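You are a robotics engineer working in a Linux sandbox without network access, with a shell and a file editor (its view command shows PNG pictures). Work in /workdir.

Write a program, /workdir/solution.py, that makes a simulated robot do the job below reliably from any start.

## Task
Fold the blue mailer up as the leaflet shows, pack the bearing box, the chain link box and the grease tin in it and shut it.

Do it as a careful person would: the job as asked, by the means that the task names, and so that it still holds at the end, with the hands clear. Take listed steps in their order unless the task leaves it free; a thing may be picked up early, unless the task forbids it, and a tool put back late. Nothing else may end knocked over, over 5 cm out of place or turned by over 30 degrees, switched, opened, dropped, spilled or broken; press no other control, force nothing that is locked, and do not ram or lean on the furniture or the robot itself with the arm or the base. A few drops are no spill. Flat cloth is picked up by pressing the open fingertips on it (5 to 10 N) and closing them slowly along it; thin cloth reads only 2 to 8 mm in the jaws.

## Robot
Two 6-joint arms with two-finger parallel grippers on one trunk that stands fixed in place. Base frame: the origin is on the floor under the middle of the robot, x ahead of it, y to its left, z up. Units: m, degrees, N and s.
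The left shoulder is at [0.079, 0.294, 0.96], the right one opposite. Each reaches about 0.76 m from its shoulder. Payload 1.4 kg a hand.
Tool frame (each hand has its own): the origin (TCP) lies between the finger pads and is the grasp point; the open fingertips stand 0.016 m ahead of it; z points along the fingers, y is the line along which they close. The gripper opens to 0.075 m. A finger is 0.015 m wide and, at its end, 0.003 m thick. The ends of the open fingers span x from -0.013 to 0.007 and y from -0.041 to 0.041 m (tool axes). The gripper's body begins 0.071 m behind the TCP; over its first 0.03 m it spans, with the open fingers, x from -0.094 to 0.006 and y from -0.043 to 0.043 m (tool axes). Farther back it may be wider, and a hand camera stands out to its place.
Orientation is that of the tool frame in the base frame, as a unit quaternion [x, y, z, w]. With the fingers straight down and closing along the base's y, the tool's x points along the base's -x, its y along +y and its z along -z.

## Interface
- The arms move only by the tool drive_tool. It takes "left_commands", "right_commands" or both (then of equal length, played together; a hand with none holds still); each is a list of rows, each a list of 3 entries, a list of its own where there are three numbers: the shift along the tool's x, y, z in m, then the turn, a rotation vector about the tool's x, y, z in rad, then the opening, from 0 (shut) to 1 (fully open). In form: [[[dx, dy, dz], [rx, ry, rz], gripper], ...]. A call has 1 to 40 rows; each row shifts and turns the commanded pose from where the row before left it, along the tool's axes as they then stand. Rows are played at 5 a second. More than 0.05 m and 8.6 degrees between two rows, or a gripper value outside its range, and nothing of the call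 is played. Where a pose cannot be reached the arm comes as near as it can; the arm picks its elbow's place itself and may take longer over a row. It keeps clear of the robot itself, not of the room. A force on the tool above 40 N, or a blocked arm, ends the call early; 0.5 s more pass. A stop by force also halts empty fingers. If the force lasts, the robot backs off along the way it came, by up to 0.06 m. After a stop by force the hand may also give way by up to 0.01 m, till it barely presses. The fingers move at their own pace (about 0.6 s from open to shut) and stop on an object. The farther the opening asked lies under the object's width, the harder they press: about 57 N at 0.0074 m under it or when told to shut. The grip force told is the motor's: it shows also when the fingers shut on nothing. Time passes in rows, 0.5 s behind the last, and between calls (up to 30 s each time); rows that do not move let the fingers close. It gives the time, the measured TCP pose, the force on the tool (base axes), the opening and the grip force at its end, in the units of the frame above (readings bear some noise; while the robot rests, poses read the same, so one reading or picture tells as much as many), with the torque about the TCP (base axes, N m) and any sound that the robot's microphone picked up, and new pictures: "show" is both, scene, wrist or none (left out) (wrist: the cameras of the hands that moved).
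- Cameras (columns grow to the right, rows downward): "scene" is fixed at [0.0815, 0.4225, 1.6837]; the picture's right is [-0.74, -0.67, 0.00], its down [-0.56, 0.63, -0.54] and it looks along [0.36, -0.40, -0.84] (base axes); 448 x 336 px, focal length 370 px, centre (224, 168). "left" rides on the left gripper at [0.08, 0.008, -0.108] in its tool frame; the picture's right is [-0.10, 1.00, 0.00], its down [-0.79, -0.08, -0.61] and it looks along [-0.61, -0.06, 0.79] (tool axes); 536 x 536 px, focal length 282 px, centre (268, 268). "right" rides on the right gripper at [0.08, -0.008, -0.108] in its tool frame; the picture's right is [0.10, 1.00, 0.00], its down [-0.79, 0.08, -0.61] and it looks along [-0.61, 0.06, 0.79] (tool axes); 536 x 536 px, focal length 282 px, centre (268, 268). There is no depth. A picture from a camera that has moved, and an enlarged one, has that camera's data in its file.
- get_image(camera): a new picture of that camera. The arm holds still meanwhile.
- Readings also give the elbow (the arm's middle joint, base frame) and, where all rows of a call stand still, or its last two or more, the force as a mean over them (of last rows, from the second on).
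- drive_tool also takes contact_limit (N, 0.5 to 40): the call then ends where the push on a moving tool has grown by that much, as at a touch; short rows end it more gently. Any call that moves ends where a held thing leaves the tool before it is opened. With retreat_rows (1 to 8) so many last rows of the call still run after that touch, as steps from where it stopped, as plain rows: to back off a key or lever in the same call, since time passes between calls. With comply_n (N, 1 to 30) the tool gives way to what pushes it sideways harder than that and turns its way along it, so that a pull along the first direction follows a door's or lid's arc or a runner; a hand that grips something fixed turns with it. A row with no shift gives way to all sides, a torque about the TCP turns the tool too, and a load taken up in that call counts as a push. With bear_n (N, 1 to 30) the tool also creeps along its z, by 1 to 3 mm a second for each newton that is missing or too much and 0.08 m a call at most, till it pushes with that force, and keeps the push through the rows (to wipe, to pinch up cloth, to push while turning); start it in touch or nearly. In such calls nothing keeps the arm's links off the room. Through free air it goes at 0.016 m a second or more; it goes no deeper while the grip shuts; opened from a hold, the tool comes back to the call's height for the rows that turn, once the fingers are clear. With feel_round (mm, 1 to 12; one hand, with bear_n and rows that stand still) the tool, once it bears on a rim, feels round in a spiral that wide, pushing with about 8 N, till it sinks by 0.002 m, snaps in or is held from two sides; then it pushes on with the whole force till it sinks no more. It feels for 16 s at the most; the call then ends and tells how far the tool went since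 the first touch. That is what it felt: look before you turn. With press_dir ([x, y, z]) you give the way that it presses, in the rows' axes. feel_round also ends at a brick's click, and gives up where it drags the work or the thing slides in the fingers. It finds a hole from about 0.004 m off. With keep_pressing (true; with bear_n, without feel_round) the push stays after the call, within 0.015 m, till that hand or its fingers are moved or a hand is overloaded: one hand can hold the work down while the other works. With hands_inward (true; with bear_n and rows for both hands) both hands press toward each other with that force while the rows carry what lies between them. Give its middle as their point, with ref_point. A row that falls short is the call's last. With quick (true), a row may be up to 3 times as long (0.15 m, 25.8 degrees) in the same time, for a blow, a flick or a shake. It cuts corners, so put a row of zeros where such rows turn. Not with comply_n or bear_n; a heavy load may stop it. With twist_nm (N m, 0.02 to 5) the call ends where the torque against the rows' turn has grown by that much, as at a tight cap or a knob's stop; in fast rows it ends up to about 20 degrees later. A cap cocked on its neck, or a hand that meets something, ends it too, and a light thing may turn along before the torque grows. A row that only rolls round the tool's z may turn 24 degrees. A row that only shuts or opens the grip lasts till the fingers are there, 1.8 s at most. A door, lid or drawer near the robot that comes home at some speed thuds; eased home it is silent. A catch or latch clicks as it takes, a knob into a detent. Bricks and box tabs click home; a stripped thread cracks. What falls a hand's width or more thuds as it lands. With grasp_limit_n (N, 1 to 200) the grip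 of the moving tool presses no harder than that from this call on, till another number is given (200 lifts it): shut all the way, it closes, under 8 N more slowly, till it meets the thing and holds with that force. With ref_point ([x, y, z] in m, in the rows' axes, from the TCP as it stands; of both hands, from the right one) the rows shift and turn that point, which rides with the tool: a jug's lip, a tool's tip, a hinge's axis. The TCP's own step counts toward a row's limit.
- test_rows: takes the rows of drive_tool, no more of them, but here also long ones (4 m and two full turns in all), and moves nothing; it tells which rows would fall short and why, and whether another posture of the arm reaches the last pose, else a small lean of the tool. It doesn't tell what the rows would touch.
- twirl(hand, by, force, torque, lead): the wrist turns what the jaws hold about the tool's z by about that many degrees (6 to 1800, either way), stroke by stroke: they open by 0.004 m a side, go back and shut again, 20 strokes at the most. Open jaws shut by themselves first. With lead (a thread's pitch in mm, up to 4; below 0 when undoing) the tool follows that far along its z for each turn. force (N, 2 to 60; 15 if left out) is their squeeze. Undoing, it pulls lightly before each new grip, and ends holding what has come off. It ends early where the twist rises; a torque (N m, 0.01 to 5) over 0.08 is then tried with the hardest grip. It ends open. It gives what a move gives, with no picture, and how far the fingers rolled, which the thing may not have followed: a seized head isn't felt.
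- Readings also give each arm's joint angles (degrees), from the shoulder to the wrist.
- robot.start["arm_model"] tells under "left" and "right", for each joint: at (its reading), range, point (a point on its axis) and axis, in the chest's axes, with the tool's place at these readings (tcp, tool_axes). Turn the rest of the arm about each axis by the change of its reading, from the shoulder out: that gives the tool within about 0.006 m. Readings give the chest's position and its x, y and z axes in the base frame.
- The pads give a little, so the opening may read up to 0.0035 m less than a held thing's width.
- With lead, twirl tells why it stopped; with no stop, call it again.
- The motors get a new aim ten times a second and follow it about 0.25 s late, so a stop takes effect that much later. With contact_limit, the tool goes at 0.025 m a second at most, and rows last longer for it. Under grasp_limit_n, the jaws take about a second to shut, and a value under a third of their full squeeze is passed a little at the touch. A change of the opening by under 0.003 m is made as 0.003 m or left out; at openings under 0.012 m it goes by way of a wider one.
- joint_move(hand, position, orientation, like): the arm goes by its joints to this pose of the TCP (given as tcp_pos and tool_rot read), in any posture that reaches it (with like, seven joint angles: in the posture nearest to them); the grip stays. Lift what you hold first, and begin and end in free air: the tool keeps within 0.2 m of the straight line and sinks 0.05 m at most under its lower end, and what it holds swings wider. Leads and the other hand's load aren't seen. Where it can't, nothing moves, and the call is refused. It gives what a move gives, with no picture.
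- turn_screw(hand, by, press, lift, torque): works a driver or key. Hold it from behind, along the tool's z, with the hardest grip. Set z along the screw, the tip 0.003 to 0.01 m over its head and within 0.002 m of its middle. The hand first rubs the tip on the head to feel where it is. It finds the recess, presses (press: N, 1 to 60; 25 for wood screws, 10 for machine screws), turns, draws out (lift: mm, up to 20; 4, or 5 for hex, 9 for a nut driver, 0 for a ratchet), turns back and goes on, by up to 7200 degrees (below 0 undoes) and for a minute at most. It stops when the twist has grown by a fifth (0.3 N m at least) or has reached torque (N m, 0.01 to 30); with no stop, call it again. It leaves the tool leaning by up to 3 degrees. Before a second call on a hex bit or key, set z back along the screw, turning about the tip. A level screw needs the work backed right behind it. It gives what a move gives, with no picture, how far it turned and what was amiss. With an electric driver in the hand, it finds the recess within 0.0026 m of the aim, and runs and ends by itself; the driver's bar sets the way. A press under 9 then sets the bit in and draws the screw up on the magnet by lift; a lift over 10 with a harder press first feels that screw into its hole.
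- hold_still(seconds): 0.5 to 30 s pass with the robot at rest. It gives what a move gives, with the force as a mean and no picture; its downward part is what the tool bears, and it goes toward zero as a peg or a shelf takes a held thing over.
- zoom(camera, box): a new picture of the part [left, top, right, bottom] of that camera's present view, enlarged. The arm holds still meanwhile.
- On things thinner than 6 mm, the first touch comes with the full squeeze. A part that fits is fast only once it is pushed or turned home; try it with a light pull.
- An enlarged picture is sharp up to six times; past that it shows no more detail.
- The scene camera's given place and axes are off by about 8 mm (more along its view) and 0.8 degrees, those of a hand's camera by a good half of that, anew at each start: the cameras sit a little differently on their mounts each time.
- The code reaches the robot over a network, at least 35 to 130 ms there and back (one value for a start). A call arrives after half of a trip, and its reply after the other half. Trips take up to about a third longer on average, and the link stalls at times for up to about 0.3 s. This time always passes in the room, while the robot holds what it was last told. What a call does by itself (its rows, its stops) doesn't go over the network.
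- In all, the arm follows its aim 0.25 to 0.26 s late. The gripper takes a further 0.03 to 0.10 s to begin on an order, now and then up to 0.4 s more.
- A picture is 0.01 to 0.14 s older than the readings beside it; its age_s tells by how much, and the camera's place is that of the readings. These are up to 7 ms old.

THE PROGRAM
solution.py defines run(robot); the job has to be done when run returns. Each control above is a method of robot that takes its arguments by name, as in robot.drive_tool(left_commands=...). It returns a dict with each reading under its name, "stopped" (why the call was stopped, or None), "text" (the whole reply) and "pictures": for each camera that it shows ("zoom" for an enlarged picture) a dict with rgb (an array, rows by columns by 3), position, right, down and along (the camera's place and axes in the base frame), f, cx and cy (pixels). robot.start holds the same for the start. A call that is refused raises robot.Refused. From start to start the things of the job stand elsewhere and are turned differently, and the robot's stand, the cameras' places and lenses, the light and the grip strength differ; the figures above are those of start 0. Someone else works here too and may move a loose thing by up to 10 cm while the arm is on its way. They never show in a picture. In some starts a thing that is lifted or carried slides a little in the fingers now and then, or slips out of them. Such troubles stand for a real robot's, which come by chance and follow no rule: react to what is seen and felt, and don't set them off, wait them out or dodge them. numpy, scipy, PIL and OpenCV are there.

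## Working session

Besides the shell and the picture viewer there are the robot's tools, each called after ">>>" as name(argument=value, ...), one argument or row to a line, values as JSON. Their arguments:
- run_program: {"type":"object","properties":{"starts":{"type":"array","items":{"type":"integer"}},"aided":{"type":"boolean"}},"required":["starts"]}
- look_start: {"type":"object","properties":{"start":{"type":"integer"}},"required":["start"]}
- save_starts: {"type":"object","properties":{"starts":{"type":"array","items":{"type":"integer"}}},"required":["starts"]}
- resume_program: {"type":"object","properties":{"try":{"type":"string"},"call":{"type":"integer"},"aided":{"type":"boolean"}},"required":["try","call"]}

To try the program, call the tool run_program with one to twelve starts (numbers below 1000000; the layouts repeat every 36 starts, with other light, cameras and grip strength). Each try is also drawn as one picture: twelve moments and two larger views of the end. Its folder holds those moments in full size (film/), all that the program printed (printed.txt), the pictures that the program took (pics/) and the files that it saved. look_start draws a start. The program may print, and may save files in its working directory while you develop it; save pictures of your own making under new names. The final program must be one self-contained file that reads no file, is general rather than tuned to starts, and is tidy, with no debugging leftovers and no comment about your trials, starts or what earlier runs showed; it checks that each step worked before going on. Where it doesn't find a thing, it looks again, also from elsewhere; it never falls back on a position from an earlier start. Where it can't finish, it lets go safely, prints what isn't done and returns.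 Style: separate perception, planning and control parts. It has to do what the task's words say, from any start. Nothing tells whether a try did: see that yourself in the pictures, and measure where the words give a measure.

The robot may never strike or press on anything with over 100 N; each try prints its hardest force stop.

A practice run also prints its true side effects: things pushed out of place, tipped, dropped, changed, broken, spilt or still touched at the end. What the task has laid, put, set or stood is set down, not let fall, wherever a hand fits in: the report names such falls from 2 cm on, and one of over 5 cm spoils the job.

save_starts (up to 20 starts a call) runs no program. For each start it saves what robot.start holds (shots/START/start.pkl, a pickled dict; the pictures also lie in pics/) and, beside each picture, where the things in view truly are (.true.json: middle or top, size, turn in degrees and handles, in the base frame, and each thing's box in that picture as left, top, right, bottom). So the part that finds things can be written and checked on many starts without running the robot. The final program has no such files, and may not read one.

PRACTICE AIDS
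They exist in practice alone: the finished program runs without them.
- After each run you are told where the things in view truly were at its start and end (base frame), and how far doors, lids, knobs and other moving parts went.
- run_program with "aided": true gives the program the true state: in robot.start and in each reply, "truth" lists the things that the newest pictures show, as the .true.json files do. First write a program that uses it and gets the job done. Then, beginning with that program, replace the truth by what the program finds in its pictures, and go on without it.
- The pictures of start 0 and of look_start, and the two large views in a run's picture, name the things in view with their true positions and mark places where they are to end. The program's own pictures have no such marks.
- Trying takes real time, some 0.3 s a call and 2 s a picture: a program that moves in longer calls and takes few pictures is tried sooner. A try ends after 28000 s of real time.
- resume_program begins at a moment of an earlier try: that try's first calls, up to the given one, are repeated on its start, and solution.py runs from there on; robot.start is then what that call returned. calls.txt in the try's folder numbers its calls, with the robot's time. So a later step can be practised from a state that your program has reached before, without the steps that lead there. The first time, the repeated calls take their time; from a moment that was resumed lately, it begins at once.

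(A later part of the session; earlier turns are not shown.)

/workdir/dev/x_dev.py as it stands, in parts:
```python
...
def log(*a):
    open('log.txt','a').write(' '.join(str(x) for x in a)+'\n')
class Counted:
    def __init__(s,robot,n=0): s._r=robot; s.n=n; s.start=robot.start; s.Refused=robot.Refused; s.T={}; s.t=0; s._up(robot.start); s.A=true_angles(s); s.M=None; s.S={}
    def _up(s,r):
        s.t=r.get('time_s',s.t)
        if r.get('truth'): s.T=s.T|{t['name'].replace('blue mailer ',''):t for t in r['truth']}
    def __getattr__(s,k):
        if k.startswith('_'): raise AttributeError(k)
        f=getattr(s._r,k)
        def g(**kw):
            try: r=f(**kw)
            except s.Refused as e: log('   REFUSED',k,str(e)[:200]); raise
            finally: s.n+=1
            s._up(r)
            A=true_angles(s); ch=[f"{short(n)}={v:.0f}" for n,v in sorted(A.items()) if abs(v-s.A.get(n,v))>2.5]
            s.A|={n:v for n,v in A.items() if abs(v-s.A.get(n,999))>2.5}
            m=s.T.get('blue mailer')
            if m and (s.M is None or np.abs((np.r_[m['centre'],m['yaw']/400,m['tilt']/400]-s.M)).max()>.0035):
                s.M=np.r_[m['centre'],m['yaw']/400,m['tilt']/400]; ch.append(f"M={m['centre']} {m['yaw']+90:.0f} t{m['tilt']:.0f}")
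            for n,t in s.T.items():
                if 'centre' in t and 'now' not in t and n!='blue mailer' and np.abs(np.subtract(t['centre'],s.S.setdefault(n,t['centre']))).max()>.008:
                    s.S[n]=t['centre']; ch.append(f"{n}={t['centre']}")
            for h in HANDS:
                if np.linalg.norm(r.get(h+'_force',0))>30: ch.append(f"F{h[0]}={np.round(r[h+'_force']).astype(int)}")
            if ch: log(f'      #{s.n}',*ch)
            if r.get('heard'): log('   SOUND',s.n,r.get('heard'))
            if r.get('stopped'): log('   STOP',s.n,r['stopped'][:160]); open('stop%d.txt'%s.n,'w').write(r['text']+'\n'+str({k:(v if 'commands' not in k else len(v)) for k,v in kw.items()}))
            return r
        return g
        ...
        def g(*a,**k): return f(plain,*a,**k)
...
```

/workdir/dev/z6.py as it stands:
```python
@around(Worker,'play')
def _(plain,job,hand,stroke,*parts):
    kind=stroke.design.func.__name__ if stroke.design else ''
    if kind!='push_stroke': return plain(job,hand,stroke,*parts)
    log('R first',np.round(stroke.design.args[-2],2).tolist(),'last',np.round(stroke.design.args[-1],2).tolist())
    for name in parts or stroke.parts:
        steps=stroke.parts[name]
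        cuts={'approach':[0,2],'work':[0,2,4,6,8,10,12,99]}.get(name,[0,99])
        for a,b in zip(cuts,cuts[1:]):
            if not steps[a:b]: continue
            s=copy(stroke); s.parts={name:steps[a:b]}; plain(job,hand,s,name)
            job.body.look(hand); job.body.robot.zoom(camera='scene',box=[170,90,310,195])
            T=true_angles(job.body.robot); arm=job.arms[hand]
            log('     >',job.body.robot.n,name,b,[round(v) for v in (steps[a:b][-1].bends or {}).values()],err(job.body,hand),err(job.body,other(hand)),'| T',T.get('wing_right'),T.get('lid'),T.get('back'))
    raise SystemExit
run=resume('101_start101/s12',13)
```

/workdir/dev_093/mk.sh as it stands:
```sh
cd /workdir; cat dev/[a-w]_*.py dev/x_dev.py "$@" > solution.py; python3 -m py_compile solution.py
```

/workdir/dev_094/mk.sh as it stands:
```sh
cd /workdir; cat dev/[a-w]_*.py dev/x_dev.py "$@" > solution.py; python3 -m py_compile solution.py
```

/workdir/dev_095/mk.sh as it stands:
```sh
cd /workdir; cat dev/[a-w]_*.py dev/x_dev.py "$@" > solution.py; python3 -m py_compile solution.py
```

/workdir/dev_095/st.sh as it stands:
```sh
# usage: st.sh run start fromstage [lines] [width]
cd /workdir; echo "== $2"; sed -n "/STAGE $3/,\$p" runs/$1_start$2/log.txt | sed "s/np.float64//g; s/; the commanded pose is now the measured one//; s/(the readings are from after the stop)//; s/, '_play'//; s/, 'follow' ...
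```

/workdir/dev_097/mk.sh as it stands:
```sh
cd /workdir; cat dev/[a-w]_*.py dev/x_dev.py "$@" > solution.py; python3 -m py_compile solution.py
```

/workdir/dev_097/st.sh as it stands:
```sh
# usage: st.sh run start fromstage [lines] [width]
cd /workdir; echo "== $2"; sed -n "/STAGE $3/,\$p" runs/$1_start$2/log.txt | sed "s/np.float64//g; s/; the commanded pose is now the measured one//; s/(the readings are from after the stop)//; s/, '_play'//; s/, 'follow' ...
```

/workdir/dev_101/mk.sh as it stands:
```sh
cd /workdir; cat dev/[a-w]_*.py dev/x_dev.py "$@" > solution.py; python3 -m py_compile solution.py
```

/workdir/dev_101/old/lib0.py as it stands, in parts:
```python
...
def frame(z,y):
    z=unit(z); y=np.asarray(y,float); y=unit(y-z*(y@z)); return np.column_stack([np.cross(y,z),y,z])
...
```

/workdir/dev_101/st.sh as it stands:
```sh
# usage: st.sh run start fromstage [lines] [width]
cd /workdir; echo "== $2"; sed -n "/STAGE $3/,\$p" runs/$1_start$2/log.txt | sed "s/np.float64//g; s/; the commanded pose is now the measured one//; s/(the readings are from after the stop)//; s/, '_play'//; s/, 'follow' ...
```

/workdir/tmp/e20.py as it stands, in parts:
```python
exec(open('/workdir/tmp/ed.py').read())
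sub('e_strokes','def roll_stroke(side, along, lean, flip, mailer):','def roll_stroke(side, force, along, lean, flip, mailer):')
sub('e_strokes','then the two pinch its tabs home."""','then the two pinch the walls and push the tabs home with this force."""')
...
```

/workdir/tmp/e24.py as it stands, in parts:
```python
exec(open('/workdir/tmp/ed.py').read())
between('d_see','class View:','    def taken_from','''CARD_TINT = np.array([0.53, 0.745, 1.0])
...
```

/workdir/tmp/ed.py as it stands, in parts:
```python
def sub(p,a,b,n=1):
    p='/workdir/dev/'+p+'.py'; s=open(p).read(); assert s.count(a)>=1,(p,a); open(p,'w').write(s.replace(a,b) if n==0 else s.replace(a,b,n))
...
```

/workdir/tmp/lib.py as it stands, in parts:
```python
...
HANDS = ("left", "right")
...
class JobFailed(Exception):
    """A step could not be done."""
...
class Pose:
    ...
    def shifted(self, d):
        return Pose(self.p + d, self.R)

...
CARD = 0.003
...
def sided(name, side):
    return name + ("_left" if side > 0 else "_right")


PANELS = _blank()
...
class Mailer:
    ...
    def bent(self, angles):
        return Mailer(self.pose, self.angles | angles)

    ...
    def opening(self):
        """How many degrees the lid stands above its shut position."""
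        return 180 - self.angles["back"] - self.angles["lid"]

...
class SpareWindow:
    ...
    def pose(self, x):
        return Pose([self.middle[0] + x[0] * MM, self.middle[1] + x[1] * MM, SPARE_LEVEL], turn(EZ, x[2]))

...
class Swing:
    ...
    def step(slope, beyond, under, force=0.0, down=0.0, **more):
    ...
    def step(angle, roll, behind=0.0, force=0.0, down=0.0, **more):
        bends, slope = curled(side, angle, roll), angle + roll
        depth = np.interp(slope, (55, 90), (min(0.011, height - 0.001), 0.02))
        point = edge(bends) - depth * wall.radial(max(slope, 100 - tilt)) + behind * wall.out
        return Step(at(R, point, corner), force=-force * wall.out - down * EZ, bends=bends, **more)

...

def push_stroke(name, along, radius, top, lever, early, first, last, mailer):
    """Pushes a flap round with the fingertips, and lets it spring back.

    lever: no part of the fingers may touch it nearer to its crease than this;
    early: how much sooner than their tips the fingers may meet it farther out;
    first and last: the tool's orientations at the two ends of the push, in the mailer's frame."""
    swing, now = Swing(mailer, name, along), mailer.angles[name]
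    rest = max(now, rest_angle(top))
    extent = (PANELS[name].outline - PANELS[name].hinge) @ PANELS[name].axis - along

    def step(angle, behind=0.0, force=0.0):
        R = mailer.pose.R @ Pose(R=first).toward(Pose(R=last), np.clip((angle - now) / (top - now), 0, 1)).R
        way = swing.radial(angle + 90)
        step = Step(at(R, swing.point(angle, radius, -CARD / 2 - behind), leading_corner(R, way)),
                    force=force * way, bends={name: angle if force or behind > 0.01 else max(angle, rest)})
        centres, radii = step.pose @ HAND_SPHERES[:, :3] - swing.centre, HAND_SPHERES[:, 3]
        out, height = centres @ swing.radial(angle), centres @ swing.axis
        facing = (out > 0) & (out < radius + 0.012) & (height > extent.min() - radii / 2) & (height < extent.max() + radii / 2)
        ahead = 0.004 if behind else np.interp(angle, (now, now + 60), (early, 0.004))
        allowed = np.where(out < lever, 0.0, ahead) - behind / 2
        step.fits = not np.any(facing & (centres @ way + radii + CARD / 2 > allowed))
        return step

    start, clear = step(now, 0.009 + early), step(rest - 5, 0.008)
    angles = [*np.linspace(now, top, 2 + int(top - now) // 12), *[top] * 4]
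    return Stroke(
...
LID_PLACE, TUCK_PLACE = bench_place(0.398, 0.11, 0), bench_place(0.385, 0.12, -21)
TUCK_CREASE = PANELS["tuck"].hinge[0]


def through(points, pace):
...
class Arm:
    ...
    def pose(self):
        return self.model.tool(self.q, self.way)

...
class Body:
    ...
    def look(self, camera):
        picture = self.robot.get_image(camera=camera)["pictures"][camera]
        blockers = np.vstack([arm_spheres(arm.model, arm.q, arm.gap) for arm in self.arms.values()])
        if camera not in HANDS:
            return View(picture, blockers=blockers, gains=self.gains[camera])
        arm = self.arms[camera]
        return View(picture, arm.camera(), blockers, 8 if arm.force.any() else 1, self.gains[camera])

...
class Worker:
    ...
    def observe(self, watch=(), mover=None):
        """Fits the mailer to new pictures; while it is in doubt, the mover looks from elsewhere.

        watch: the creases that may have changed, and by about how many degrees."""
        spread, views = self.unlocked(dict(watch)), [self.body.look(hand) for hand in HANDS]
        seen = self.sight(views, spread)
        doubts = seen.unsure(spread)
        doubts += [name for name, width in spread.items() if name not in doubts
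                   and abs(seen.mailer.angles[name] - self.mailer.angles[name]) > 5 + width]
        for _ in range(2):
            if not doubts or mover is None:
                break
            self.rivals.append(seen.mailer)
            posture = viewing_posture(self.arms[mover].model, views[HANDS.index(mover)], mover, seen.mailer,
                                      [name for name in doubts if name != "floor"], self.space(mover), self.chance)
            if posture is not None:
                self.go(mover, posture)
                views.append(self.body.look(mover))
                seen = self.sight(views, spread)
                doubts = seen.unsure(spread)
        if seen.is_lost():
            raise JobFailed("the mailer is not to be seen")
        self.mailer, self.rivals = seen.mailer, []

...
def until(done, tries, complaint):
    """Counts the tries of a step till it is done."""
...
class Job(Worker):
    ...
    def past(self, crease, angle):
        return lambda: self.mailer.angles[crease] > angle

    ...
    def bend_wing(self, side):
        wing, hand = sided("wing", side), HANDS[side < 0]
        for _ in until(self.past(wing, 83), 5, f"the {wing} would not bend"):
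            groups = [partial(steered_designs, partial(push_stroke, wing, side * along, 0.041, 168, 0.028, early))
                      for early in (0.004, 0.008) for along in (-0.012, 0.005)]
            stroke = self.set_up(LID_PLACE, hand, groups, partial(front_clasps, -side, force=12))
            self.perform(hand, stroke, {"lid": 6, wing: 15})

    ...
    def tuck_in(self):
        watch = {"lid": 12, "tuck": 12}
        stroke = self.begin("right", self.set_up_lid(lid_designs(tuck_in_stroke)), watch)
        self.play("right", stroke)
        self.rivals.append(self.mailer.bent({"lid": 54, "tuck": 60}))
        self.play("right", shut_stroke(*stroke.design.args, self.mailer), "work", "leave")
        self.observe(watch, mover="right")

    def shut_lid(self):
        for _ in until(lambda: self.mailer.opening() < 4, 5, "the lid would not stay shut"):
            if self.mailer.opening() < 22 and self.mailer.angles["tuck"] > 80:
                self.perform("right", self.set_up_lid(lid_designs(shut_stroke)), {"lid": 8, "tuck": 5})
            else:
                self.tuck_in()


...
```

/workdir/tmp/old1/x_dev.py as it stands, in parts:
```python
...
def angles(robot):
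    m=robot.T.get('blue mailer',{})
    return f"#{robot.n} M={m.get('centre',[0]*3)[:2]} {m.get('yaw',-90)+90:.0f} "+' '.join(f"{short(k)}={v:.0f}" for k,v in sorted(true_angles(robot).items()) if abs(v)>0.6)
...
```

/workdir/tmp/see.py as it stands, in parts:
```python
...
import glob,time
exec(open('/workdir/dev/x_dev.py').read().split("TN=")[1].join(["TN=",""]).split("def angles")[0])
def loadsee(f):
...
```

View /workdir/tmp/m.png

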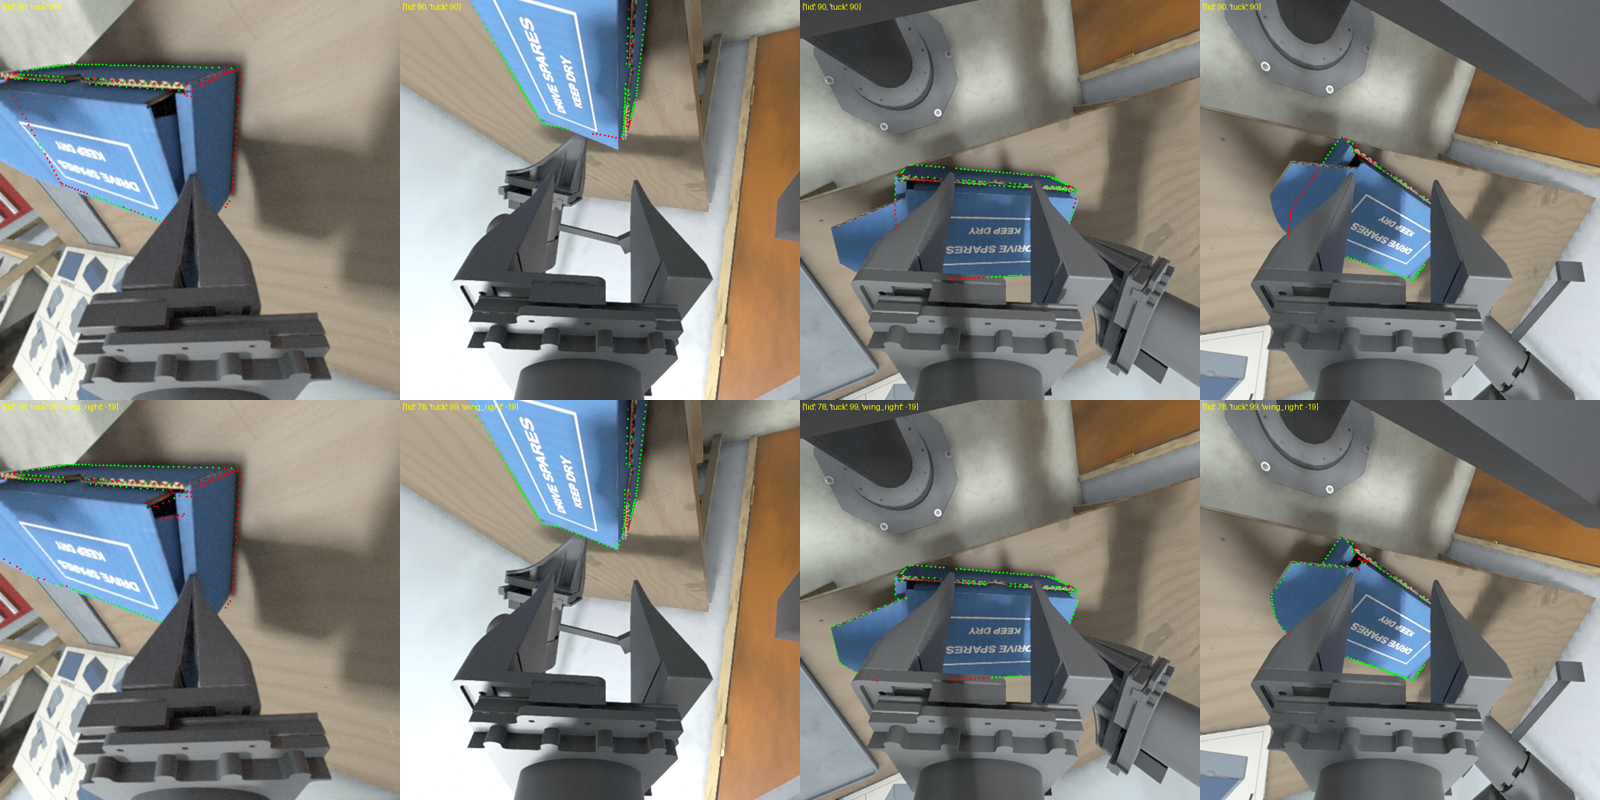

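```bash
cd /workdir; cp -r dev dev_102; cat > tmp/e25.py <<'E'
exec(open('/workdir/tmp/ed.py').read())
sub('e_strokes','''    """Pushes a flap round with the fingertips, and lets it spring back.
''','''    """Pushes a flap round with the fingertips, and lets it spring back. The standing lid
    gives way when one of its wings is first pushed, so the hand then keeps ahead by as much.
''')
sub('e_strokes','''    extent = (PANELS[name].outline - PANELS[name].hinge) @ PANELS[name].axis - along
''','''    extent = (PANELS[name].outline - PANELS[name].hinge) @ PANELS[name].axis - along
    give = (PANELS[name].parent == "lid") * np.interp(now, (20, 80), (0.013, 0.003))
''')
sub('e_strokes','''        step.fits = not np.any(facing & (centres @ way + radii + CARD / 2 > allowed))
        return step
''','''        step.fits = not np.any(facing & (centres @ way + radii + CARD / 2 > allowed))
        if force:
            step.pose = step.pose.shifted(np.interp(angle, (now, min(now + 20, 100), 105, 150), (0, give, give, 0)) * swing.up)
        return step
''')
sub('g_job','''        watch: the creases that may have changed, and by about how many degrees."""''',
'''        watch: the creases that may have changed, and by about how many degrees; from 20 on, one look is not trusted."""''')
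sub('g_job','''                   and abs(seen.mailer.angles[name] - self.mailer.angles[name]) > 5 + width]''',
'''                   and (width >= 20 or abs(seen.mailer.angles[name] - self.mailer.angles[name]) > 5 + width)]''')
sub('g_llid','{"lid": 6, wing: 15}','{"lid": 6, wing: 22}')
sub('g_llid','''        self.rivals.append(self.mailer.bent({"lid": 54, "tuck": 60}))
''','''        self.rivals += [self.mailer.bent(bends) for bends in (
            {"lid": 54, "tuck": 60}, *({"lid": 76, "tuck": 100, wing: -15} for wing in WINGS))]
''')
sub('g_llid','''            if self.mailer.opening() < 22 and''','''            if min(self.mailer.angles[wing] for wing in WINGS) < 45:
                raise JobFailed("a wing of the lid has stayed outside")
            if self.mailer.opening() < 22 and''')
sub('e_ulid','''TUCK_CREASE = PANELS["tuck"].hinge[0]
''','''TUCK_CREASE = PANELS["tuck"].hinge[0]
WINGS = sided("wing", 1), sided("wing", -1)
''')
E
python3 tmp/e25.py
python3 - <<'E'
s=open('/workdir/dev/z6.py').read()
s=s.replace("job.body.look(hand); job.body.robot.zoom(camera='scene',box=[170,90,310,195])","job.body.look(hand)").replace("[0,2,4,6,8,10,12,99]","[0,4,8,12,99]").replace("    raise SystemExit\n","").replace(",13)",",14)")
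open('/workdir/dev/z6.py','w').write(s)
E
sh dev/mk.sh dev/z6.py
```

```text
(no output)
```

>>> resume_program(
  try="101_start101",
  call=471,
  aided=true,
)

```text
start 101: the program ran to its end; ended at 2979 s after 704 calls; force stops 0; side effects: spares mailer front is still touched; picture: runs/103_start101/film.png
truly, at the start (base frame, m): blue mailer middle [0.475, 0.181, 0.741], turned -86.0 degrees; bearing box middle [0.357, -0.168, 0.752], turned 92.0 degrees; blue mailer inside top [0.479, 0.181, 0.743], turned -86.0 degrees; chain link box middle [0.431, -0.171, 0.752], turned 85.0 degrees; grease tin middle [0.503, -0.173, 0.753], turned 88.0 degrees; blue mailer right front ear middle [0.396, 0.061, 0.741], turned to -0.0 degrees (shut 90.0, open 0.0); blue mailer front wall middle [0.388, 0.175, 0.741], turned to 0.0 degrees (shut 90.0, open 0.0); blue mailer left front ear middle [0.382, 0.29, 0.741], turned to -0.0 degrees (shut 90.0, open 0.0); blue mailer right outer wall middle [0.483, 0.056, 0.741], turned to -0.0 degrees (shut 90.0, open 0.0); blue mailer right wall top middle [0.485, 0.021, 0.741], turned to 0.0 degrees (shut 90.0, open 0.0); blue mailer right inner wall middle [0.488, -0.013, 0.741], turned to 0.0 degrees (shut 90.0, open 0.0); spares tray middle [0.431, -0.171, 0.745], turned 88.0 degrees; blue mailer left outer wall middle [0.467, 0.306, 0.741], turned to -0.0 degrees (shut 90.0, open 0.0); blue mailer left wall top middle [0.465, 0.34, 0.741], turned to 0.0 degrees (shut 90.0, open 0.0); blue mailer right back ear middle [0.569, 0.072, 0.741], turned to 0.0 degrees (shut 90.0, open 0.0); blue mailer back wall middle [0.563, 0.187, 0.741], turned to -0.0 degrees (shut 90.0, open 0.0)
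truly, at the end (base frame, m): blue mailer middle [0.385, 0.122, 0.742], turned -99.0 degrees; bearing box middle [0.388, 0.168, 0.752], turned 75.0 degrees; blue mailer inside top [0.389, 0.121, 0.743], turned -99.0 degrees; chain link box middle [0.38, 0.121, 0.752], turned -7.0 degrees; grease tin middle [0.38, 0.072, 0.752], turned 101.0 degrees; blue mailer front wall middle [0.328, 0.131, 0.773], turned to 87.7 degrees (shut 90.0, open 0.0); blue mailer left wall top middle [0.4, 0.211, 0.805], turned to 81.6 degrees (shut 90.0, open 0.0); blue mailer right front ear middle [0.339, 0.038, 0.773], turned to 89.5 degrees (shut 90.0, open 0.0); blue mailer left outer wall middle [0.4, 0.214, 0.773], turned to 89.6 degrees (shut 90.0, open 0.0); blue mailer left inner wall middle [0.399, 0.207, 0.775], turned to 97.7 degrees (shut 90.0, open 0.0); blue mailer right inner wall middle [0.371, 0.037, 0.774], turned to 94.8 degrees (shut 90.0, open 0.0); blue mailer right wall top middle [0.371, 0.033, 0.805], turned to 84.5 degrees (shut 90.0, open 0.0); blue mailer left lid wing middle [0.455, 0.217, 0.86], turned to 12.6 degrees (shut 90.0, open 0.0); blue mailer right outer wall middle [0.37, 0.03, 0.773], turned to 89.6 degrees (shut 90.0, open 0.0); blue mailer left back ear middle [0.431, 0.206, 0.772], turned to 89.5 degrees (shut 90.0, open 0.0); blue mailer back wall middle [0.441, 0.113, 0.773], turned to 89.8 degrees (shut 90.0, open 0.0)
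truly, parts that move: blue mailer right front ear turns from 90 (shut) to 0 (open) degrees: -0 at the start, -0 to 89.5 on the way, 89.5 at the end; blue mailer front wall turns from 90 (shut) to 0 (open) degrees: 0 at the start, 0 to 91.2 on the way, 87.7 at the end; blue mailer left front ear turns from 90 (shut) to 0 (open) degrees: -0 at the start, -0 to 89.5 on the way, 89.5 at the end; blue mailer right outer wall turns from 90 (shut) to 0 (open) degrees: -0 at the start, -0 to 89.7 on the way, 89.6 at the end; blue mailer right wall top turns from 90 (shut) to 0 (open) degrees: 0 at the start, 0 to 85.7 on the way, 84.5 at the end; blue mailer right inner wall turns from 90 (shut) to 0 (open) degrees: 0 at the start, 0 to 94.8 on the way, 94.8 at the end; blue mailer left outer wall turns from 90 (shut) to 0 (open) degrees: -0 at the start, -0 to 89.6 on the way, 89.6 at the end; blue mailer left wall top turns from 90 (shut) to 0 (open) degrees: 0 at the start, 0 to 81.6 on the way, 81.6 at the end
```

```bash
cd /workdir; cat runs/103_start101/log.txt | sed 's/bearing box.*//; s/chain link.*//; s/grease tin.*//' | cut -c1-170 | grep -v "^R first" | tail -50
```

```text
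     > 1120 approach 2 [13] err [0 0 0] F [0 1 1] err [ 0 -1 -4] F [ 0 -1 16] | T 91.6 -1.4 89.8
      #1121 wingL=23
     > 1122 work 4 [49] err [-8 -5 -6] F [ 2  2 -2] err [ 0  0 -3] F [ 0 -2 16] | T 91.6 -1.4 89.8
     > 1124 work 8 [96] err [-3 -4 -1] F [ 2  2 -1] err [-1  1 -3] F [-1 -4 15] | T 91.6 -1.4 89.8
      #1125 wingL=19
     > 1126 work 12 [144] err [5 0 3] F [-3  0  2] err [-1  1 -3] F [ 1 -2 16] | T 91.6 -0.4 89.8
      #1127 wingL=2
     > 1128 work 99 [168] err [8 3 2] F [-1  1 -2] err [-2  0 -4] F [ 2 -2 16] | T 91.6 -2.0 89.8
      #1129 wingL=12
     > 1130 leave 99 [] err [-2  0 -2] F [ 0  0 -2] err [ 0  0 -3] F [ 0 -2 16] | T 91.6 -2.0 89.8
  see#1132 [0.396 0.122] -9 s0.73/226 wingL=125(12) lid=-0 ['wingL', 'lid']
  see#1132 [0.397 0.122] -9 s0.91/212 wingL=14 lid=0 
  see#1135 [0.397 0.12 ] -9 s0.63/354 wingL=127(12) lid=-2 ['wingL', 'lid']
  see#1135 [0.397 0.12 ] -9 s0.86/351 wingL=12 lid=-2 
  see#1135 [0.397 0.12 ] -9 s0.86/351 wingL=12 lid=-1 
plan L push wing_left -0.012 0.041 168 0.028 0.004 z[ 0.4 -0.7 -0.6] z[ 0.4 -0.7 -0.6] m17 
  see#1139 [0.397 0.123] -9 s0.96/94 
     > 1141 approach 2 [13] err [ 0  1 -1] F [0 0 1] err [ 0  0 -4] F [ 1  0 17] | T 91.6 -1.4 89.8
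      #1142 wingL=23
     > 1143 work 4 [49] err [-9 -4 -6] F [ 2  1 -1] err [ 0  0 -4] F [-2 -3 14] | T 91.6 -1.4 89.8
     > 1145 work 8 [97] err [-5 -4 -2] F [ 0  2 -1] err [-1  1 -4] F [ 0 -2 16] | T 91.6 -1.4 89.8
      #1146 wingL=20
     > 1147 work 12 [144] err [ 4 -1  4] F [-3  1  2] err [-1  1 -4] F [ 2 -1 16] | T 91.6 -0.5 89.8
      #1148 wingL=0
     > 1149 work 99 [168] err [7 3 3] F [-1  1 -2] err [-1  0 -4] F [ 3 -1 16] | T 91.6 -2.0 89.8
      #1150 wingL=12
     > 1151 leave 99 [] err [-1  1 -2] F [ 0 -1 -1] err [-1  0 -4] F [ 0 -1 16] | T 91.6 -2.0 89.9
  see#1153 [0.397 0.122] -9 s0.69/227 wingL=126(12) lid=-0 ['wingL', 'lid']
  see#1153 [0.397 0.122] -9 s0.85/214 wingL=14 lid=-0 
  see#1155 [0.397 0.12 ] -9 s0.69/363 wingL=125(12) lid=0 ['wingL', 'lid']
  see#1155 [0.398 0.12 ] -9 s0.82/359 wingL=13 lid=-1 
  see#1155 [0.398 0.12 ] -9 s0.82/359 wingL=13 lid=-0 
plan L push wing_left -0.012 0.041 168 0.028 0.004 z[ 0.4 -0.7 -0.6] z[ 0.4 -0.7 -0.6] m17 
  see#1158 [0.397 0.123] -9 s0.96/95 
     > 1160 approach 2 [13] err [-1  1  0] F [0 0 2] err [-1  0 -4] F [ 0 -2 15] | T 91.6 -1.4 89.9
      #1161 wingL=23 
     > 1162 work 4 [49] err [-7 -4 -5] F [ 2  2 -2] err [ 0  1 -4] F [-1 -2 14] | T 91.6 -1.4 89.9
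     > 1164 work 8 [97] err [-4 -4 -1] F [ 2  2 -1] err [-1  1 -4] F [ 0 -2 14] | T 91.6 -1.4 89.9
     > 1166 work 12 [144] err [3 0 3] F [-3  1  2] err [-1  1 -4] F [ 1 -2 15] | T 91.6 -0.4 89.9
      #1167 wingL=0
     > 1168 work 99 [168] err [7 2 4] F [-1  0 -2] err [-1  0 -4] F [ 1 -1 16] | T 91.6 -2.1 89.9
      #1169 wingL=13
     > 1170 leave 99 [] err [-1  2 -3] F [ 0  0 -2] err [ 0  0 -4] F [ 0 -1 15] | T 91.6 -2.1 89.8
  see#1172 [0.397 0.122] -9 s0.69/227 wingL=126(13) lid=-0 ['wingL', 'lid']
  see#1172 [0.398 0.122] -9 s0.86/214 wingL=14 lid=0 
  see#1175 [0.397 0.121] -9 s0.70/350 wingL=126(13) lid=-1 ['wingL', 'lid']
  see#1175 [0.398 0.121] -9 s0.87/345 wingL=13 lid=-0 
  see#1175 [0.398 0.121] -9 s0.87/346 wingL=13 lid=-0 
FAIL the wing_left would not bend ['go', 'work', 'attempt', 'bend_wing', 'until']
EXC JobFailed('the wing_left would not bend') [('work', 2568), ('attempt', 2577), ('bend_wing', 2856), ('until', 2541)]
```

```bash
cd /workdir; cat runs/103_start101/log.txt | sed 's/bearing box.*//; s/chain link.*//; s/grease tin.*//' | cut -c1-170 | grep -v "^R first" | grep -v "see#" | sed -n 8,62p; grep "plan L push" runs/103_start101/log.txt | cut -c1-100 | uniq -c
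```

```text
plan L clasp front 0.05 -35 1 m16 
     > 490 approach 2 [0] err [-2  0  0] F [-3  0  0] err [ 0 -1 -1] F [-1  3 16] | T 0.0 -0.5 89.4
      #491 wingR=29 M=[0.377, 0.114, 0.745] 2 t3
     > 492 work 4 [33] err [ 1 -1  0] F [ 5  0 -1] err [ 0  0 -1] F [-4  2 16] | T 28.7 -0.5 89.4
      #493 wingR=78
     > 494 work 8 [78] err [6 1 4] F [ 1 -2 -1] err [-1 -1 -1] F [-2  4 15] | T 78.7 -0.5 89.4
      #495 wingR=128 M=[0.378, 0.115, 0.742] 3 t0
     > 496 work 12 [123] err [1 4 6] F [-4 -4 -1] err [-1 -1 -1] F [ 0  4 16] | T 127.7 -1.4 89.4
      #497 wingR=172
     > 498 work 99 [168] err [4 2 5] F [-3 -3  0] err [-2 -1 -1] F [ 0  2 17] | T 171.5 -2.9 89.4
      #499 wingR=92
     > 500 leave 99 [] err [0 0 2] F [1 1 0] err [ 0  0 -1] F [-3  1 16] | T 92.1 -2.9 89.2
STAGE s13 bend the lid's left wing #504 t1323
plan L push wing_left -0.012 0.041 168 0.028 0.004 z[-0 -0.7 -0.7] z[ 0.1 -0.8 -0.6] m12 
plan R clasp front -0.035 15 -1 m35 
     > 516 approach 2 [0] err [-2 -2 -1] F [-1  0 -1] err [ 1 -1  0] F [ 0  0 16] | T 92.0 -1.5 89.4
      #517 wingL=30 M=[0.377, 0.115, 0.745] 2 t4
     > 518 work 4 [33] err [ 0 -2  2] F [ 5  2 -1] err [ 0 -1 -1] F [-1 -4 16] | T 92.0 -1.5 89.4
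      #519 wingL=75 M=[0.377, 0.115, 0.743] 2 t1
     > 520 work 8 [78] err [-6 -3 -4] F [ 2  2 -1] err [ 0  0 -1] F [ 0 -4 16] | T 92.0 -1.5 89.4
      #521 wingL=32
     > 522 work 12 [123] err [ 2 -2  0] F [-2  0  1] err [-1 -1 -1] F [ 1 -4 17] | T 92.0 -1.2 89.4
      #523 lid=-9 wingL=22 M=[0.381, 0.112, 0.741] 0 t0
     > 524 work 99 [168] err [10  8  6] F [-5  4  4] err [ 1 -1 -1] F [ 0 -5 15] | T 92.0 -9.3 89.4
      #525 wingL=30
     > 526 leave 99 [] err [-3 -1 -3] F [ 0  0 -2] err [ 1 -1 -1] F [ 0 -2 16] | T 92.0 -9.3 89.0
plan L push wing_left -0.012 0.041 168 0.028 0.004 z[ 0.5 -0.5 -0.7] z[ 0.5 -0.5 -0.7] m16 
plan R clasp front -0.05 35 -1 m18 
      #532 lid=-1
     > 541 approach 2 [30] err [-1 -1 -2] F [ 0  0 -2] err [ 0 -2 -2] F [ 0 -1 16] | T 92.0 -0.9 89.4
      #542 wingL=40
     > 543 work 4 [65] err [-10  -6  -6] F [ 2  0 -1] err [ 0 -1 -2] F [-1 -4 15] | T 92.0 0.6 89.4
     > 545 work 8 [111] err [ 2 -6  5] F [-3  1  1] err [-1 -1 -2] F [ 0 -3 18] | T 92.0 0.6 89.4
      #546 lid=-4 wingL=7
     > 547 work 12 [157] err [7 1 3] F [-3  1  1] err [-1 -2 -2] F [ 2 -4 16] | T 92.0 -4.2 89.4
      #548 wingL=0 M=[0.381, 0.112, 0.742] -2 t0
     > 549 work 99 [168] err [7 2 3] F [-4  2  0] err [-1 -2 -2] F [ 2 -3 17] | T 92.0 -3.9 89.0
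      #550 wingL=16
     > 551 leave 99 [] err [-4  0 -4] F [-1 -1 -2] err [ 0 -1 -2] F [-1 -3 16] | T 92.0 -3.9 89.2
      #555 lid=-2
plan L push wing_left -0.012 0.041 168 0.028 0.004 z[ 0.2 -0.4 -0.9] z[ 0.2 -0.4 -0.9] m14 
     > 562 approach 2 [17] err [-1  0 -2] F [0 0 1] err [ 0 -2 -2] F [ 0 -3 18] | T 92.0 -1.4 89.4
      #563 wingL=26
     > 564 work 4 [52] err [-11  -4  -4] F [ 2  1 -1] err [ 0 -1 -2] F [ 0 -5 16] | T 92.0 0.3 90.0
     > 566 work 8 [98] err [-1 -6  2] F [3 1 0] err [ 0 -1 -2] F [ 1 -4 18] | T 92.0 0.3 90.0
      #567 wingL=13
     > 568 work 12 [145] err [ 7 -2  5] F [-3  1  0] err [-1 -1 -2] F [ 1 -4 18] | T 92.0 -0.8 90.0
      #569 wingL=-3
     > 570 work 99 [168] err [8 2 4] F [-4  1 -1] err [-1 -2 -3] F [ 2 -4 19] | T 92.0 -2.4 89.7
      #571 wingL=13
     > 572 leave 99 [] err [-2  1 -1] F [ 0  0 -2] err [ 0 -2 -2] F [-1 -2 17] | T 92.0 -1.5 89.7
plan L push wing_left -0.012 0.041 168 0.028 0.004 z[ 0.4 -0.7 -0.6] z[ 0.4 -0.7 -0.6] m16 
     > 582 approach 2 [13] err [-1  0  0] F [-2  0  2] err [ 0 -2 -3] F [ 0 -2 17] | T 92.0 -1.5 89.7
      #583 wingL=23
     > 584 work 4 [49] err [-8 -5 -3] F [ 2  2 -2] err [ 1 -1 -2] F [-1 -4 16] | T 92.0 -1.5 89.7
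      1 plan L push wing_left -0.012 0.041 168 0.028 0.004 z[-0 -0.7 -0.7] z[ 0.1 -0.8 -0.6] m12 
      1 plan L push wing_left -0.012 0.041 168 0.028 0.004 z[ 0.5 -0.5 -0.7] z[ 0.5 -0.5 -0.7] m16 
      1 plan L push wing_left -0.012 0.041 168 0.028 0.004 z[ 0.2 -0.4 -0.9] z[ 0.2 -0.4 -0.9] m14 
      1 plan L push wing_left -0.012 0.041 168 0.028 0.004 z[ 0.4 -0.7 -0.6] z[ 0.4 -0.7 -0.6] m16 
     26 plan L push wing_left -0.012 0.041 168 0.028 0.004 z[ 0.4 -0.7 -0.6] z[ 0.4 -0.7 -0.6] m17 
```

```bash
cd /workdir; cat > tmp/e26.py <<'E'
exec(open('/workdir/tmp/ed.py').read())
sub('e_strokes','''def push_stroke(name, along, radius, top, lever, early, first, last, mailer):
    """Pushes a flap round with the fingertips, and lets it spring back. The standing lid
    gives way when one of its wings is first pushed, so the hand then keeps ahead by as much.

''','''def push_stroke(name, along, radius, top, lever, early, first, last, mailer, give=0.0):
    """Pushes a flap round with the fingertips, and lets it spring back.

''')
sub('e_strokes','''at the two ends of the push, in the mailer's frame."""''','''at the two ends of the push, in the mailer's frame;
    give: how far the panel that bears the flap yields to a first push; the hand keeps ahead by as much."""''')
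sub('e_strokes','''    give = (PANELS[name].parent == "lid") * np.interp(now, (20, 80), (0.013, 0.003))
''','''    give *= np.interp(now, (10, 70), (1, 0))
''')
sub('g_llid','''        wing, hand = sided("wing", side), HANDS[side < 0]
        for _ in until(self.past(wing, 83), 5, f"the {wing} would not bend"):
            groups = [partial(steered_designs, partial(push_stroke, wing, side * along, 0.041, 168, 0.028, early))
                      for early in (0.004, 0.008) for along in (-0.012, 0.005)]
''','''        """Pushed back by its wing, the right arm swerves toward the crease; so it has to allow for the lid's give."""
        wing, hand, give = sided("wing", side), HANDS[side < 0], 0.01 * (side < 0)
        for count in until(self.past(wing, 83), 5, f"the {wing} would not bend"):
            radius = 0.037 if count % 2 and self.mailer.angles[wing] < 65 else 0.041
            groups = [partial(steered_designs, partial(push_stroke, wing, side * along, radius, 168, 0.028, early, give=give))
                      for early in (0.004, 0.008) for along in (-0.012, 0.005)]
''')
s=open('/workdir/dev/x_dev.py').read()
s=s.replace("        def g(**kw):\n            try: r=f(**kw)","        def g(**kw):\n            s.made=s.__dict__.get('made',0)+1\n            if s.made>BUDGET[0]: log('BUDGET'); raise SystemExit\n            try: r=f(**kw)").replace("class Counted:","BUDGET=[1000]\nclass Counted:")
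open('/workdir/dev/x_dev.py','w').write(s)
E
python3 tmp/e26.py; sh dev/st.sh 101 89 s09 60 170 | sed 's/bearing box.*//; s/chain link.*//; s/grease tin.*//' | head -60
```

```text
== 89
STAGE s09 roll in the right side wall #356 t976
plan L draw back 1 31 -1 m16 
plan R press right [-0.008 -0.04  0  ] (28, 0, 0) m8 
plan R press right [ 0  -0.04 0 ] (40, -25, 0) m13 
      #358 outerR=38
  see#360 [0.377 0.236] -4 s0.80/242 innerR=6(1) 
      #363 efR=88
  see#365 [0.376 0.236] -3 s0.90/164 efR=92(88) innerR=6(1) 
      #367 ebL=90
      #368 back=88
      #369 ebL=86
  see#372 [0.375 0.237] -3 s0.76/273 back=86 ebL=86 efR=92(88) innerR=6(1) 
  see#372 [0.375 0.237] -3 s0.77/275 back=86 ebL=86 efR=92(88) innerR=6(1) 
plan R roll -1 20 -0.014 30 -1 m5 
plan L clasp front 0.072 -30 1 m7 
  see#374 [0.375 0.236] -3 s0.90/146 efR=92(88) innerR=6(1) 
      #378 front=86
  see#381 [0.374 0.239] -3 s0.75/293 efR=92(88) innerR=5(1) 
      #383 outerR=90 topR=17 wingR=110 M=[0.386, 0.242, 0.741] -2 t0
     > roll_s sweep [90, 15, 88, 88] err [ 1 -3  2] F [-2 -7  4] | T 90 17 4 88 87
      #384 ebR=101 innerR=11 topR=64 wingR=62
     > roll_s sweep [90, 45, 88, 88] err [ 8 -1  2] F [ 1 -1  0] | T 90 64 11 88 87
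      #385 innerR=17
     > roll_s sweep [90, 45, 88, 88] err [ 3 -2  4] F [-2 -5  4] | T 90 65 17 88 87
      #386 ebR=94 efR=92 innerR=88 topR=42
      #387 innerR=93
     > roll_s lower [90, 75, 88, 88] err [ 3  1 14] F [1 3 9] | T 90 41 93 88 87
FAIL the inner wall would not go down [run, work, attempt, close_side, roll_side]
free_hands #387
      #388 ebR=85 innerR=63 outerR=71
      #389 efL=78 front=80 outerR=67 M=[0.385, 0.246, 0.741] -2 t0
   resync 389 right [ -2.1   0.5  10.7 -15.5  -0.7  -2.4] astray
   resync 390 left [  2.8   4.4   7.5 -17.9  -2.3   2.6] astray
      #392 back=71 innerR=49
  see#395 [0.376 0.242] -2 s0.79/274 front=80 back=71 ebL=87 efL=78 ebR=87 efR=87(91) outerR=53(66) innerR=52(49) wingR=32(62) [ebR, efR, outerR, innerR]
  see#395 [0.376 0.242] -2 s0.80/273 front=80 back=71 ebL=87 efL=78 ebR=91(84) efR=92 outerR=92(66) innerR=75(49) wingR=32(62) [ebR, efR, outerR, innerR]
  see#395 [0.376 0.242] -2 s0.80/273 front=80 back=71 ebL=87 efL=78 ebR=87 efR=87(91) outerR=76(66) innerR=74(49) wingR=32(62) [ebR, efR, outerR, innerR]
      #396 outerR=52
      #397 topR=35
  see#397 [0.376 0.242] -2 s0.73/484 front=80 back=71 ebL=87 efL=77 ebR=85 efR=91 outerR=53 innerR=41(49) wingR=32(62) [ebR, efR]
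  see#397 [0.376 0.243] -2 s0.69/506 front=80 back=71 ebL=87 efL=78 ebR=91(84) efR=88(91) outerR=83(52) innerR=70(49) wingR=32(62) [ebR, efR, outerR]
  see#397 [0.376 0.242] -2 s0.68/507 front=80 back=71 ebL=87 efL=77 ebR=91(84) efR=88(91) outerR=83(52) innerR=69(49) wingR=32(62) [ebR, efR, outerR]
  see#397 [0.376 0.242] -2 s0.73/483 front=80 back=71 ebL=87 efL=78 ebR=87 efR=91 outerR=53 innerR=41(49) wingR=32(62) [ebR, efR]
  see#399 [0.375 0.243] -2 s0.76/813 front=80 back=71 ebL=87 efL=78 ebR=86 efR=90 outerR=52 innerR=42(49) wingR=32(62) [ebR]
  see#399 [0.375 0.243] -2 s0.67/814 front=80 back=71 ebL=87 efL=78 ebR=85 efR=84(91) outerR=83(52) innerR=71(49) wingR=32(62) [ebR, efR, outerR]
  see#399 [0.375 0.243] -2 s0.67/817 front=80 back=71 ebL=87 efL=77 ebR=91(84) efR=90 outerR=83(52) innerR=71(49) wingR=32(62) [ebR, efR, outerR, innerR]
  see#399 [0.375 0.243] -2 s0.76/815 front=80 back=71 ebL=87 efL=77 ebR=86 efR=91 outerR=52 innerR=42(49) wingR=32(62) [ebR]
  see#399 [0.375 0.243] -2 s0.76/813 front=80 back=71 ebL=87 efL=78 ebR=86 efR=90 outerR=52 innerR=42(49) wingR=32(62) [ebR]
plan L draw back 1 31 -1 m16 
plan R NONE press_stroke 
plan R press right [-0.008 -0.04  0  ] (28, 0, 45) m5 5s
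  see#401 [0.374 0.243] -2 s0.86/94 innerR=41(49) wingR=32(62) 
  see#405 [0.378 0.242] -2 s0.87/176 innerR=41(49) wingR=31(62) 
      #407 ebL=90
      #408 back=83 outerR=41
      #409 back=78 ebL=86 outerR=44
  see#412 [0.377 0.242] -2 s0.81/168 back=77 ebL=86 outerR=52(44) innerR=41(50) wingR=32(62) 
  see#412 [0.377 0.242] -2 s0.80/167 back=77 ebL=86 outerR=52(44) innerR=41(50) wingR=32(62) 
plan L draw back 1 31 -1 m16 
```

```bash
cd /workdir; cat > tmp/rl.py <<'E'
import re,sys,glob
for run in sys.argv[2:]:
  for d in sorted(glob.glob(f'/workdir/runs/{run}_start*'),key=lambda s:int(s.split('start')[1])):
    t=open(d+'/log.txt').read()
    if 'STAGE '+sys.argv[1] not in t: continue
    t=t.split('STAGE '+sys.argv[1])[1].split('STAGE')[0].splitlines()
    out=[];plan='';n=0
    for l in t:
        m=re.match(r'plan [RL] roll -?1 (\d+) (\S+) (\d+) (-?1) (m\d+)',l)
        if m: plan=f'{-float(m[2])*1e3:.0f}/{m[3]}/{m[4]} {m[5]}'
        m=re.match(r'\s+> (roll_s|seat_s) (\w+) .*err (\[.*?\]) F (\[.*?\]) \| T (.*)',l)
        if m:
            T=m[5].split()
            if m[2]=='sweep': sw=f'{T[1]}/{T[2]}'
            if m[2]=='lower': n+=1; out.append(f'\n    {plan} sw {sw} lo {T[1]}/{T[2]}')
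            if m[2]=='pinch': out.append(f'pi {T[0]}/{T[1]}/{T[2]}')
            if m[2]=='iron': out.append(f'ir {T[1]}/{T[2]} f{T[3]} b{T[4]} dz{m[3].strip("[]").split()[2]} F{m[4].strip("[]").split()[2]}')
            if m[2]=='leave' and m[1]=='roll_s': out.append(f'lv {T[0]}/{T[1]}/{T[2]}')
            if m[2]=='work': out.append(f'SEAT {T[1]}/{T[2]}')
        if 'SOUND' in l: out.append('*'*l.count('click'))
        if l.startswith('FAIL'): out.append('FAIL')
    print(d.split('/')[-1][4:],' '.join(out[:int(40)]))
E
python3 tmp/rl.py s09 101 097 | cut -c1-130
```

```text
start89 
    14/30/-1 m5 sw 65/17 lo 41/93 FAIL 
    10/38/-1 m7 sw 53/77 lo 61/91 pi 90/60/120 ir 61/119 f88 b79 dz3 F17 lv 53/36/72 
    10/38/-1 m9 sw 42/88 lo 50/106 pi 90/58/121 ir 60/120 f88 b82 dz0 F17 lv 52/35/73 
    10/38/-1 m9 sw 40/89 lo 49/106 pi 90/58/121 ir 60/120 f87 b82 dz0 F18 lv 52/35/73 
    10/38/-1 m8 sw 42/91 lo 49/106 pi 90/58/121 ir 60/119 f88 b82 dz-5 F15 lv 55/36/73 FAIL 
    10/38/-1 m9 sw 40/89 lo 49/107 pi 90/58/121 ir 60/120 f88 b84 dz-1 F17 lv 54/36/74 
    10/38/-1 m8 sw 40/90 lo 49/106 pi 90/58/121 ir 60/120 f87 b83 dz1 F16 lv 52/35/73 FAIL
start90 
    14/30/-1 m12 sw 74/10 lo 99/40 pi 90/82/84 ir 80/88 f88 b86 dz15 F22 lv 52/55/51 
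    10/32/-1 m13 sw 68/62 lo 80/72 pi 90/69/111 ir 78/102 f88 b85 dz5 F20 ** lv 90/81/98
start91 
    18/26/-1 m13 sw 81/10 lo 99/45 pi 90/71/109 ir 72/108 f88 b86 dz3 F20 lv 90/79/100 ** SEAT 87/93
start93 
    14/26/-1 m12 sw 77/10 lo 99/44 pi 90/72/100 ir 71/103 f88 b86 dz7 F21 lv 52/55/61 
    14/26/-1 m13 sw 63/70 lo 73/81 pi 90/69/111 ir 70/110 f88 b85 dz0 F17 lv 90/69/109 SEAT 70/108 
    14/26/-1 m14 sw 70/107 lo 70/107 pi 90/72/108 ir 72/108 f88 b85 dz-2 F18 lv 90/77/102 ** SEAT 86/94
start94 
    18/26/-1 m13 sw 78/10 lo 99/43 pi 90/80/86 ir 80/88 f88 b87 dz10 F20 lv 52/55/52 
    10/32/-1 m16 sw 70/64 lo 80/73 pi 90/68/112 ir 70/110 f88 b86 dz-2 F17 lv 90/69/109 SEAT 70/108 
    10/32/-1 m18 sw 70/108 lo 70/108 pi 90/68/112 ir 68/112 f88 b86 dz-3 F16 lv 90/70/108 SEAT 70/106 
    10/32/-1 m18 sw 58/71 lo 69/84 pi 90/70/110 ir 70/110 f88 b85 dz-2 F16 lv 90/69/109 SEAT 70/108 FAIL 
    18/26/-1 m12 sw 70/107 lo 70/107 pi 90/69/111 ir 69/111 f88 b85 dz-9 F17 lv 90/70/108 SEAT 70/107 
    10/32/-1 m18 sw 70/106 lo 70/106 pi 90/69/111 ir 69/111 f88 b85 dz-9 F14 lv 90/70/106 SEAT 53/66 
    18/26/-1 m12 sw 58/72 lo 69/85 pi 90/73/107 ir 73/107 f88 b85 dz-4 F16 lv 90/77/102 ** SEAT 81/99
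start95 
    10/32/-1 m13 sw 77/10 lo 99/44 pi 90/69/111 ir 69/111 f87 b86 dz12 F21 lv 52/53/63 
    10/32/-1 m15 sw 61/72 lo 70/83 pi 90/69/111 ** ir 80/100 f88 b86 dz0 F19 lv 90/80/99
start96 
    18/26/-1 m14 sw 83/10 lo 99/44 pi 90/71/109 ** ir 80/100 f88 b86 dz-1 F16 lv 90/80/99
start97 
    18/26/-1 m12 sw 79/10 lo 99/42 pi 90/79/88 ir 78/90 f88 b86 dz14 F23 lv 52/55/53 
    18/26/-1 m12 sw 67/64 lo 78/76 pi 90/78/103 ** ir 80/100 f89 b85 dz1 F20 lv 90/81/98
start98 
    18/26/-1 m13 sw 78/10 lo 99/43 pi 90/81/85 ir 80/88 f88 b87 dz10 F20 lv 52/56/52 
    10/32/-1 m16 sw 68/63 lo 78/75 pi 90/70/110 ir 74/106 f88 b86 dz0 F18 lv 90/78/101 ** SEAT 81/99
start99 
    14/26/-1 m12 sw 79/10 lo 98/43 pi 90/75/95 ir 72/101 f88 b86 dz9 F20 lv 90/70/107 SEAT 71/105 
    10/32/-1 m14 sw 61/69 lo 72/81 pi 90/72/108 ir 75/106 f88 b86 dz2 F17 lv 90/78/101 ** SEAT 83/97
start101 
    18/26/-1 m10 sw 80/10 lo 99/46 pi 90/73/108 ir 72/108 f88 b86 dz11 F26 lv 90/69/109 SEAT 70/108 
    10/32/-1 m12 sw 70/108 lo 70/108 pi 90/70/110 ir 73/108 f88 b86 dz0 F18 lv 90/77/102 ** SEAT 87/93
start72 
     sw 77/10 lo 99/40 pi 90/84/81 ir 85/81 f88 b86 dz14 F19 lv 54/57/49 
     sw 70/60 lo 82/70 pi 90/71/109 ir 71/109 f87 b85 dz3 F18 lv 90/69/109 SEAT 70/108 SEAT 70/107 SEAT 70/107 FAIL SEAT 70/107 SE
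start73 
     sw 75/10 lo 96/51 pi 90/70/110 ** ir 80/100 f88 b85 dz7 F21 lv 90/81/99
start75 
     sw 77/10 lo 94/51 pi 90/69/111 ir 69/111 f87 b85 dz9 F22 lv 52/51/65 
     sw 57/75 lo 68/88 pi 90/69/111 ir 70/110 f87 b85 dz-1 F18 lv 52/51/65 
     sw 57/74 lo 68/88 pi 90/75/105 ir 75/105 f88 b85 dz0 F18 lv 90/77/102 FAIL ** SEAT 80/99
start76 
     sw 74/10 lo 99/42 pi 90/71/109 ** ir 80/100 f87 b86 dz9 F20 lv 90/81/98
start77 
     sw 82/9 lo 99/46 pi 90/69/111 ** ir 80/100 f88 b86 dz6 F21 lv 90/80/99
start79 
     sw 78/10 lo 99/48 pi 90/74/106 ** ir 80/100 f88 b86 dz8 F21 lv 90/81/98
start80 
     sw 76/10 lo 99/41 pi 90/72/108 ** ir 81/99 f88 b87 dz4 F19 lv 90/82/97
start81 
     sw 75/10 lo 99/40 pi 90/84/81 ir 84/82 f88 b86 dz12 F22 lv 52/55/48 
     sw 70/58 lo 82/68 pi 90/69/111 ** ir 80/100 f88 b85 dz2 F20 lv 90/81/98
start82 
     sw 76/10 lo 99/40 pi 90/83/82 ir 83/83 f88 b86 dz15 F24 lv 52/56/49 
     sw 71/60 lo 83/69 pi 90/73/108 ir 74/106 f88 b86 dz3 F19 lv 90/79/100 ** SEAT 85/96
start83 
     sw 76/9 lo 99/45 pi 90/74/96 ir 73/100 f88 b86 dz7 F19 lv 52/55/59 
     sw 63/68 lo 75/80 pi 90/69/111 ir 71/109 f88 b86 dz-1 F16 lv 90/77/102 ** SEAT 84/96
start84 
     sw 81/10 lo 99/44 pi 90/81/85 ir 81/86 f88 b86 dz10 F21 lv 52/56/51 
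     sw 70/64 lo 81/72 pi 90/69/111 ir 68/112 f88 b85 dz2 F20 lv 90/70/108 SEAT 70/106 SEAT 71/105 SEAT 52/66 FAIL 
     sw 60/73 lo 69/86 pi 90/68/112 ** ir 80/100 f88 b87 dz-1 F19 lv 90/81/98
start86 
     sw 78/10 lo 99/41 pi 90/77/91 ir 76/94 f88 b86 dz13 F23 lv 52/55/55 
     sw 67/66 lo 78/74 pi 90/71/109 ** ir 80/101 f88 b86 dz3 F19 lv 90/81/99
```

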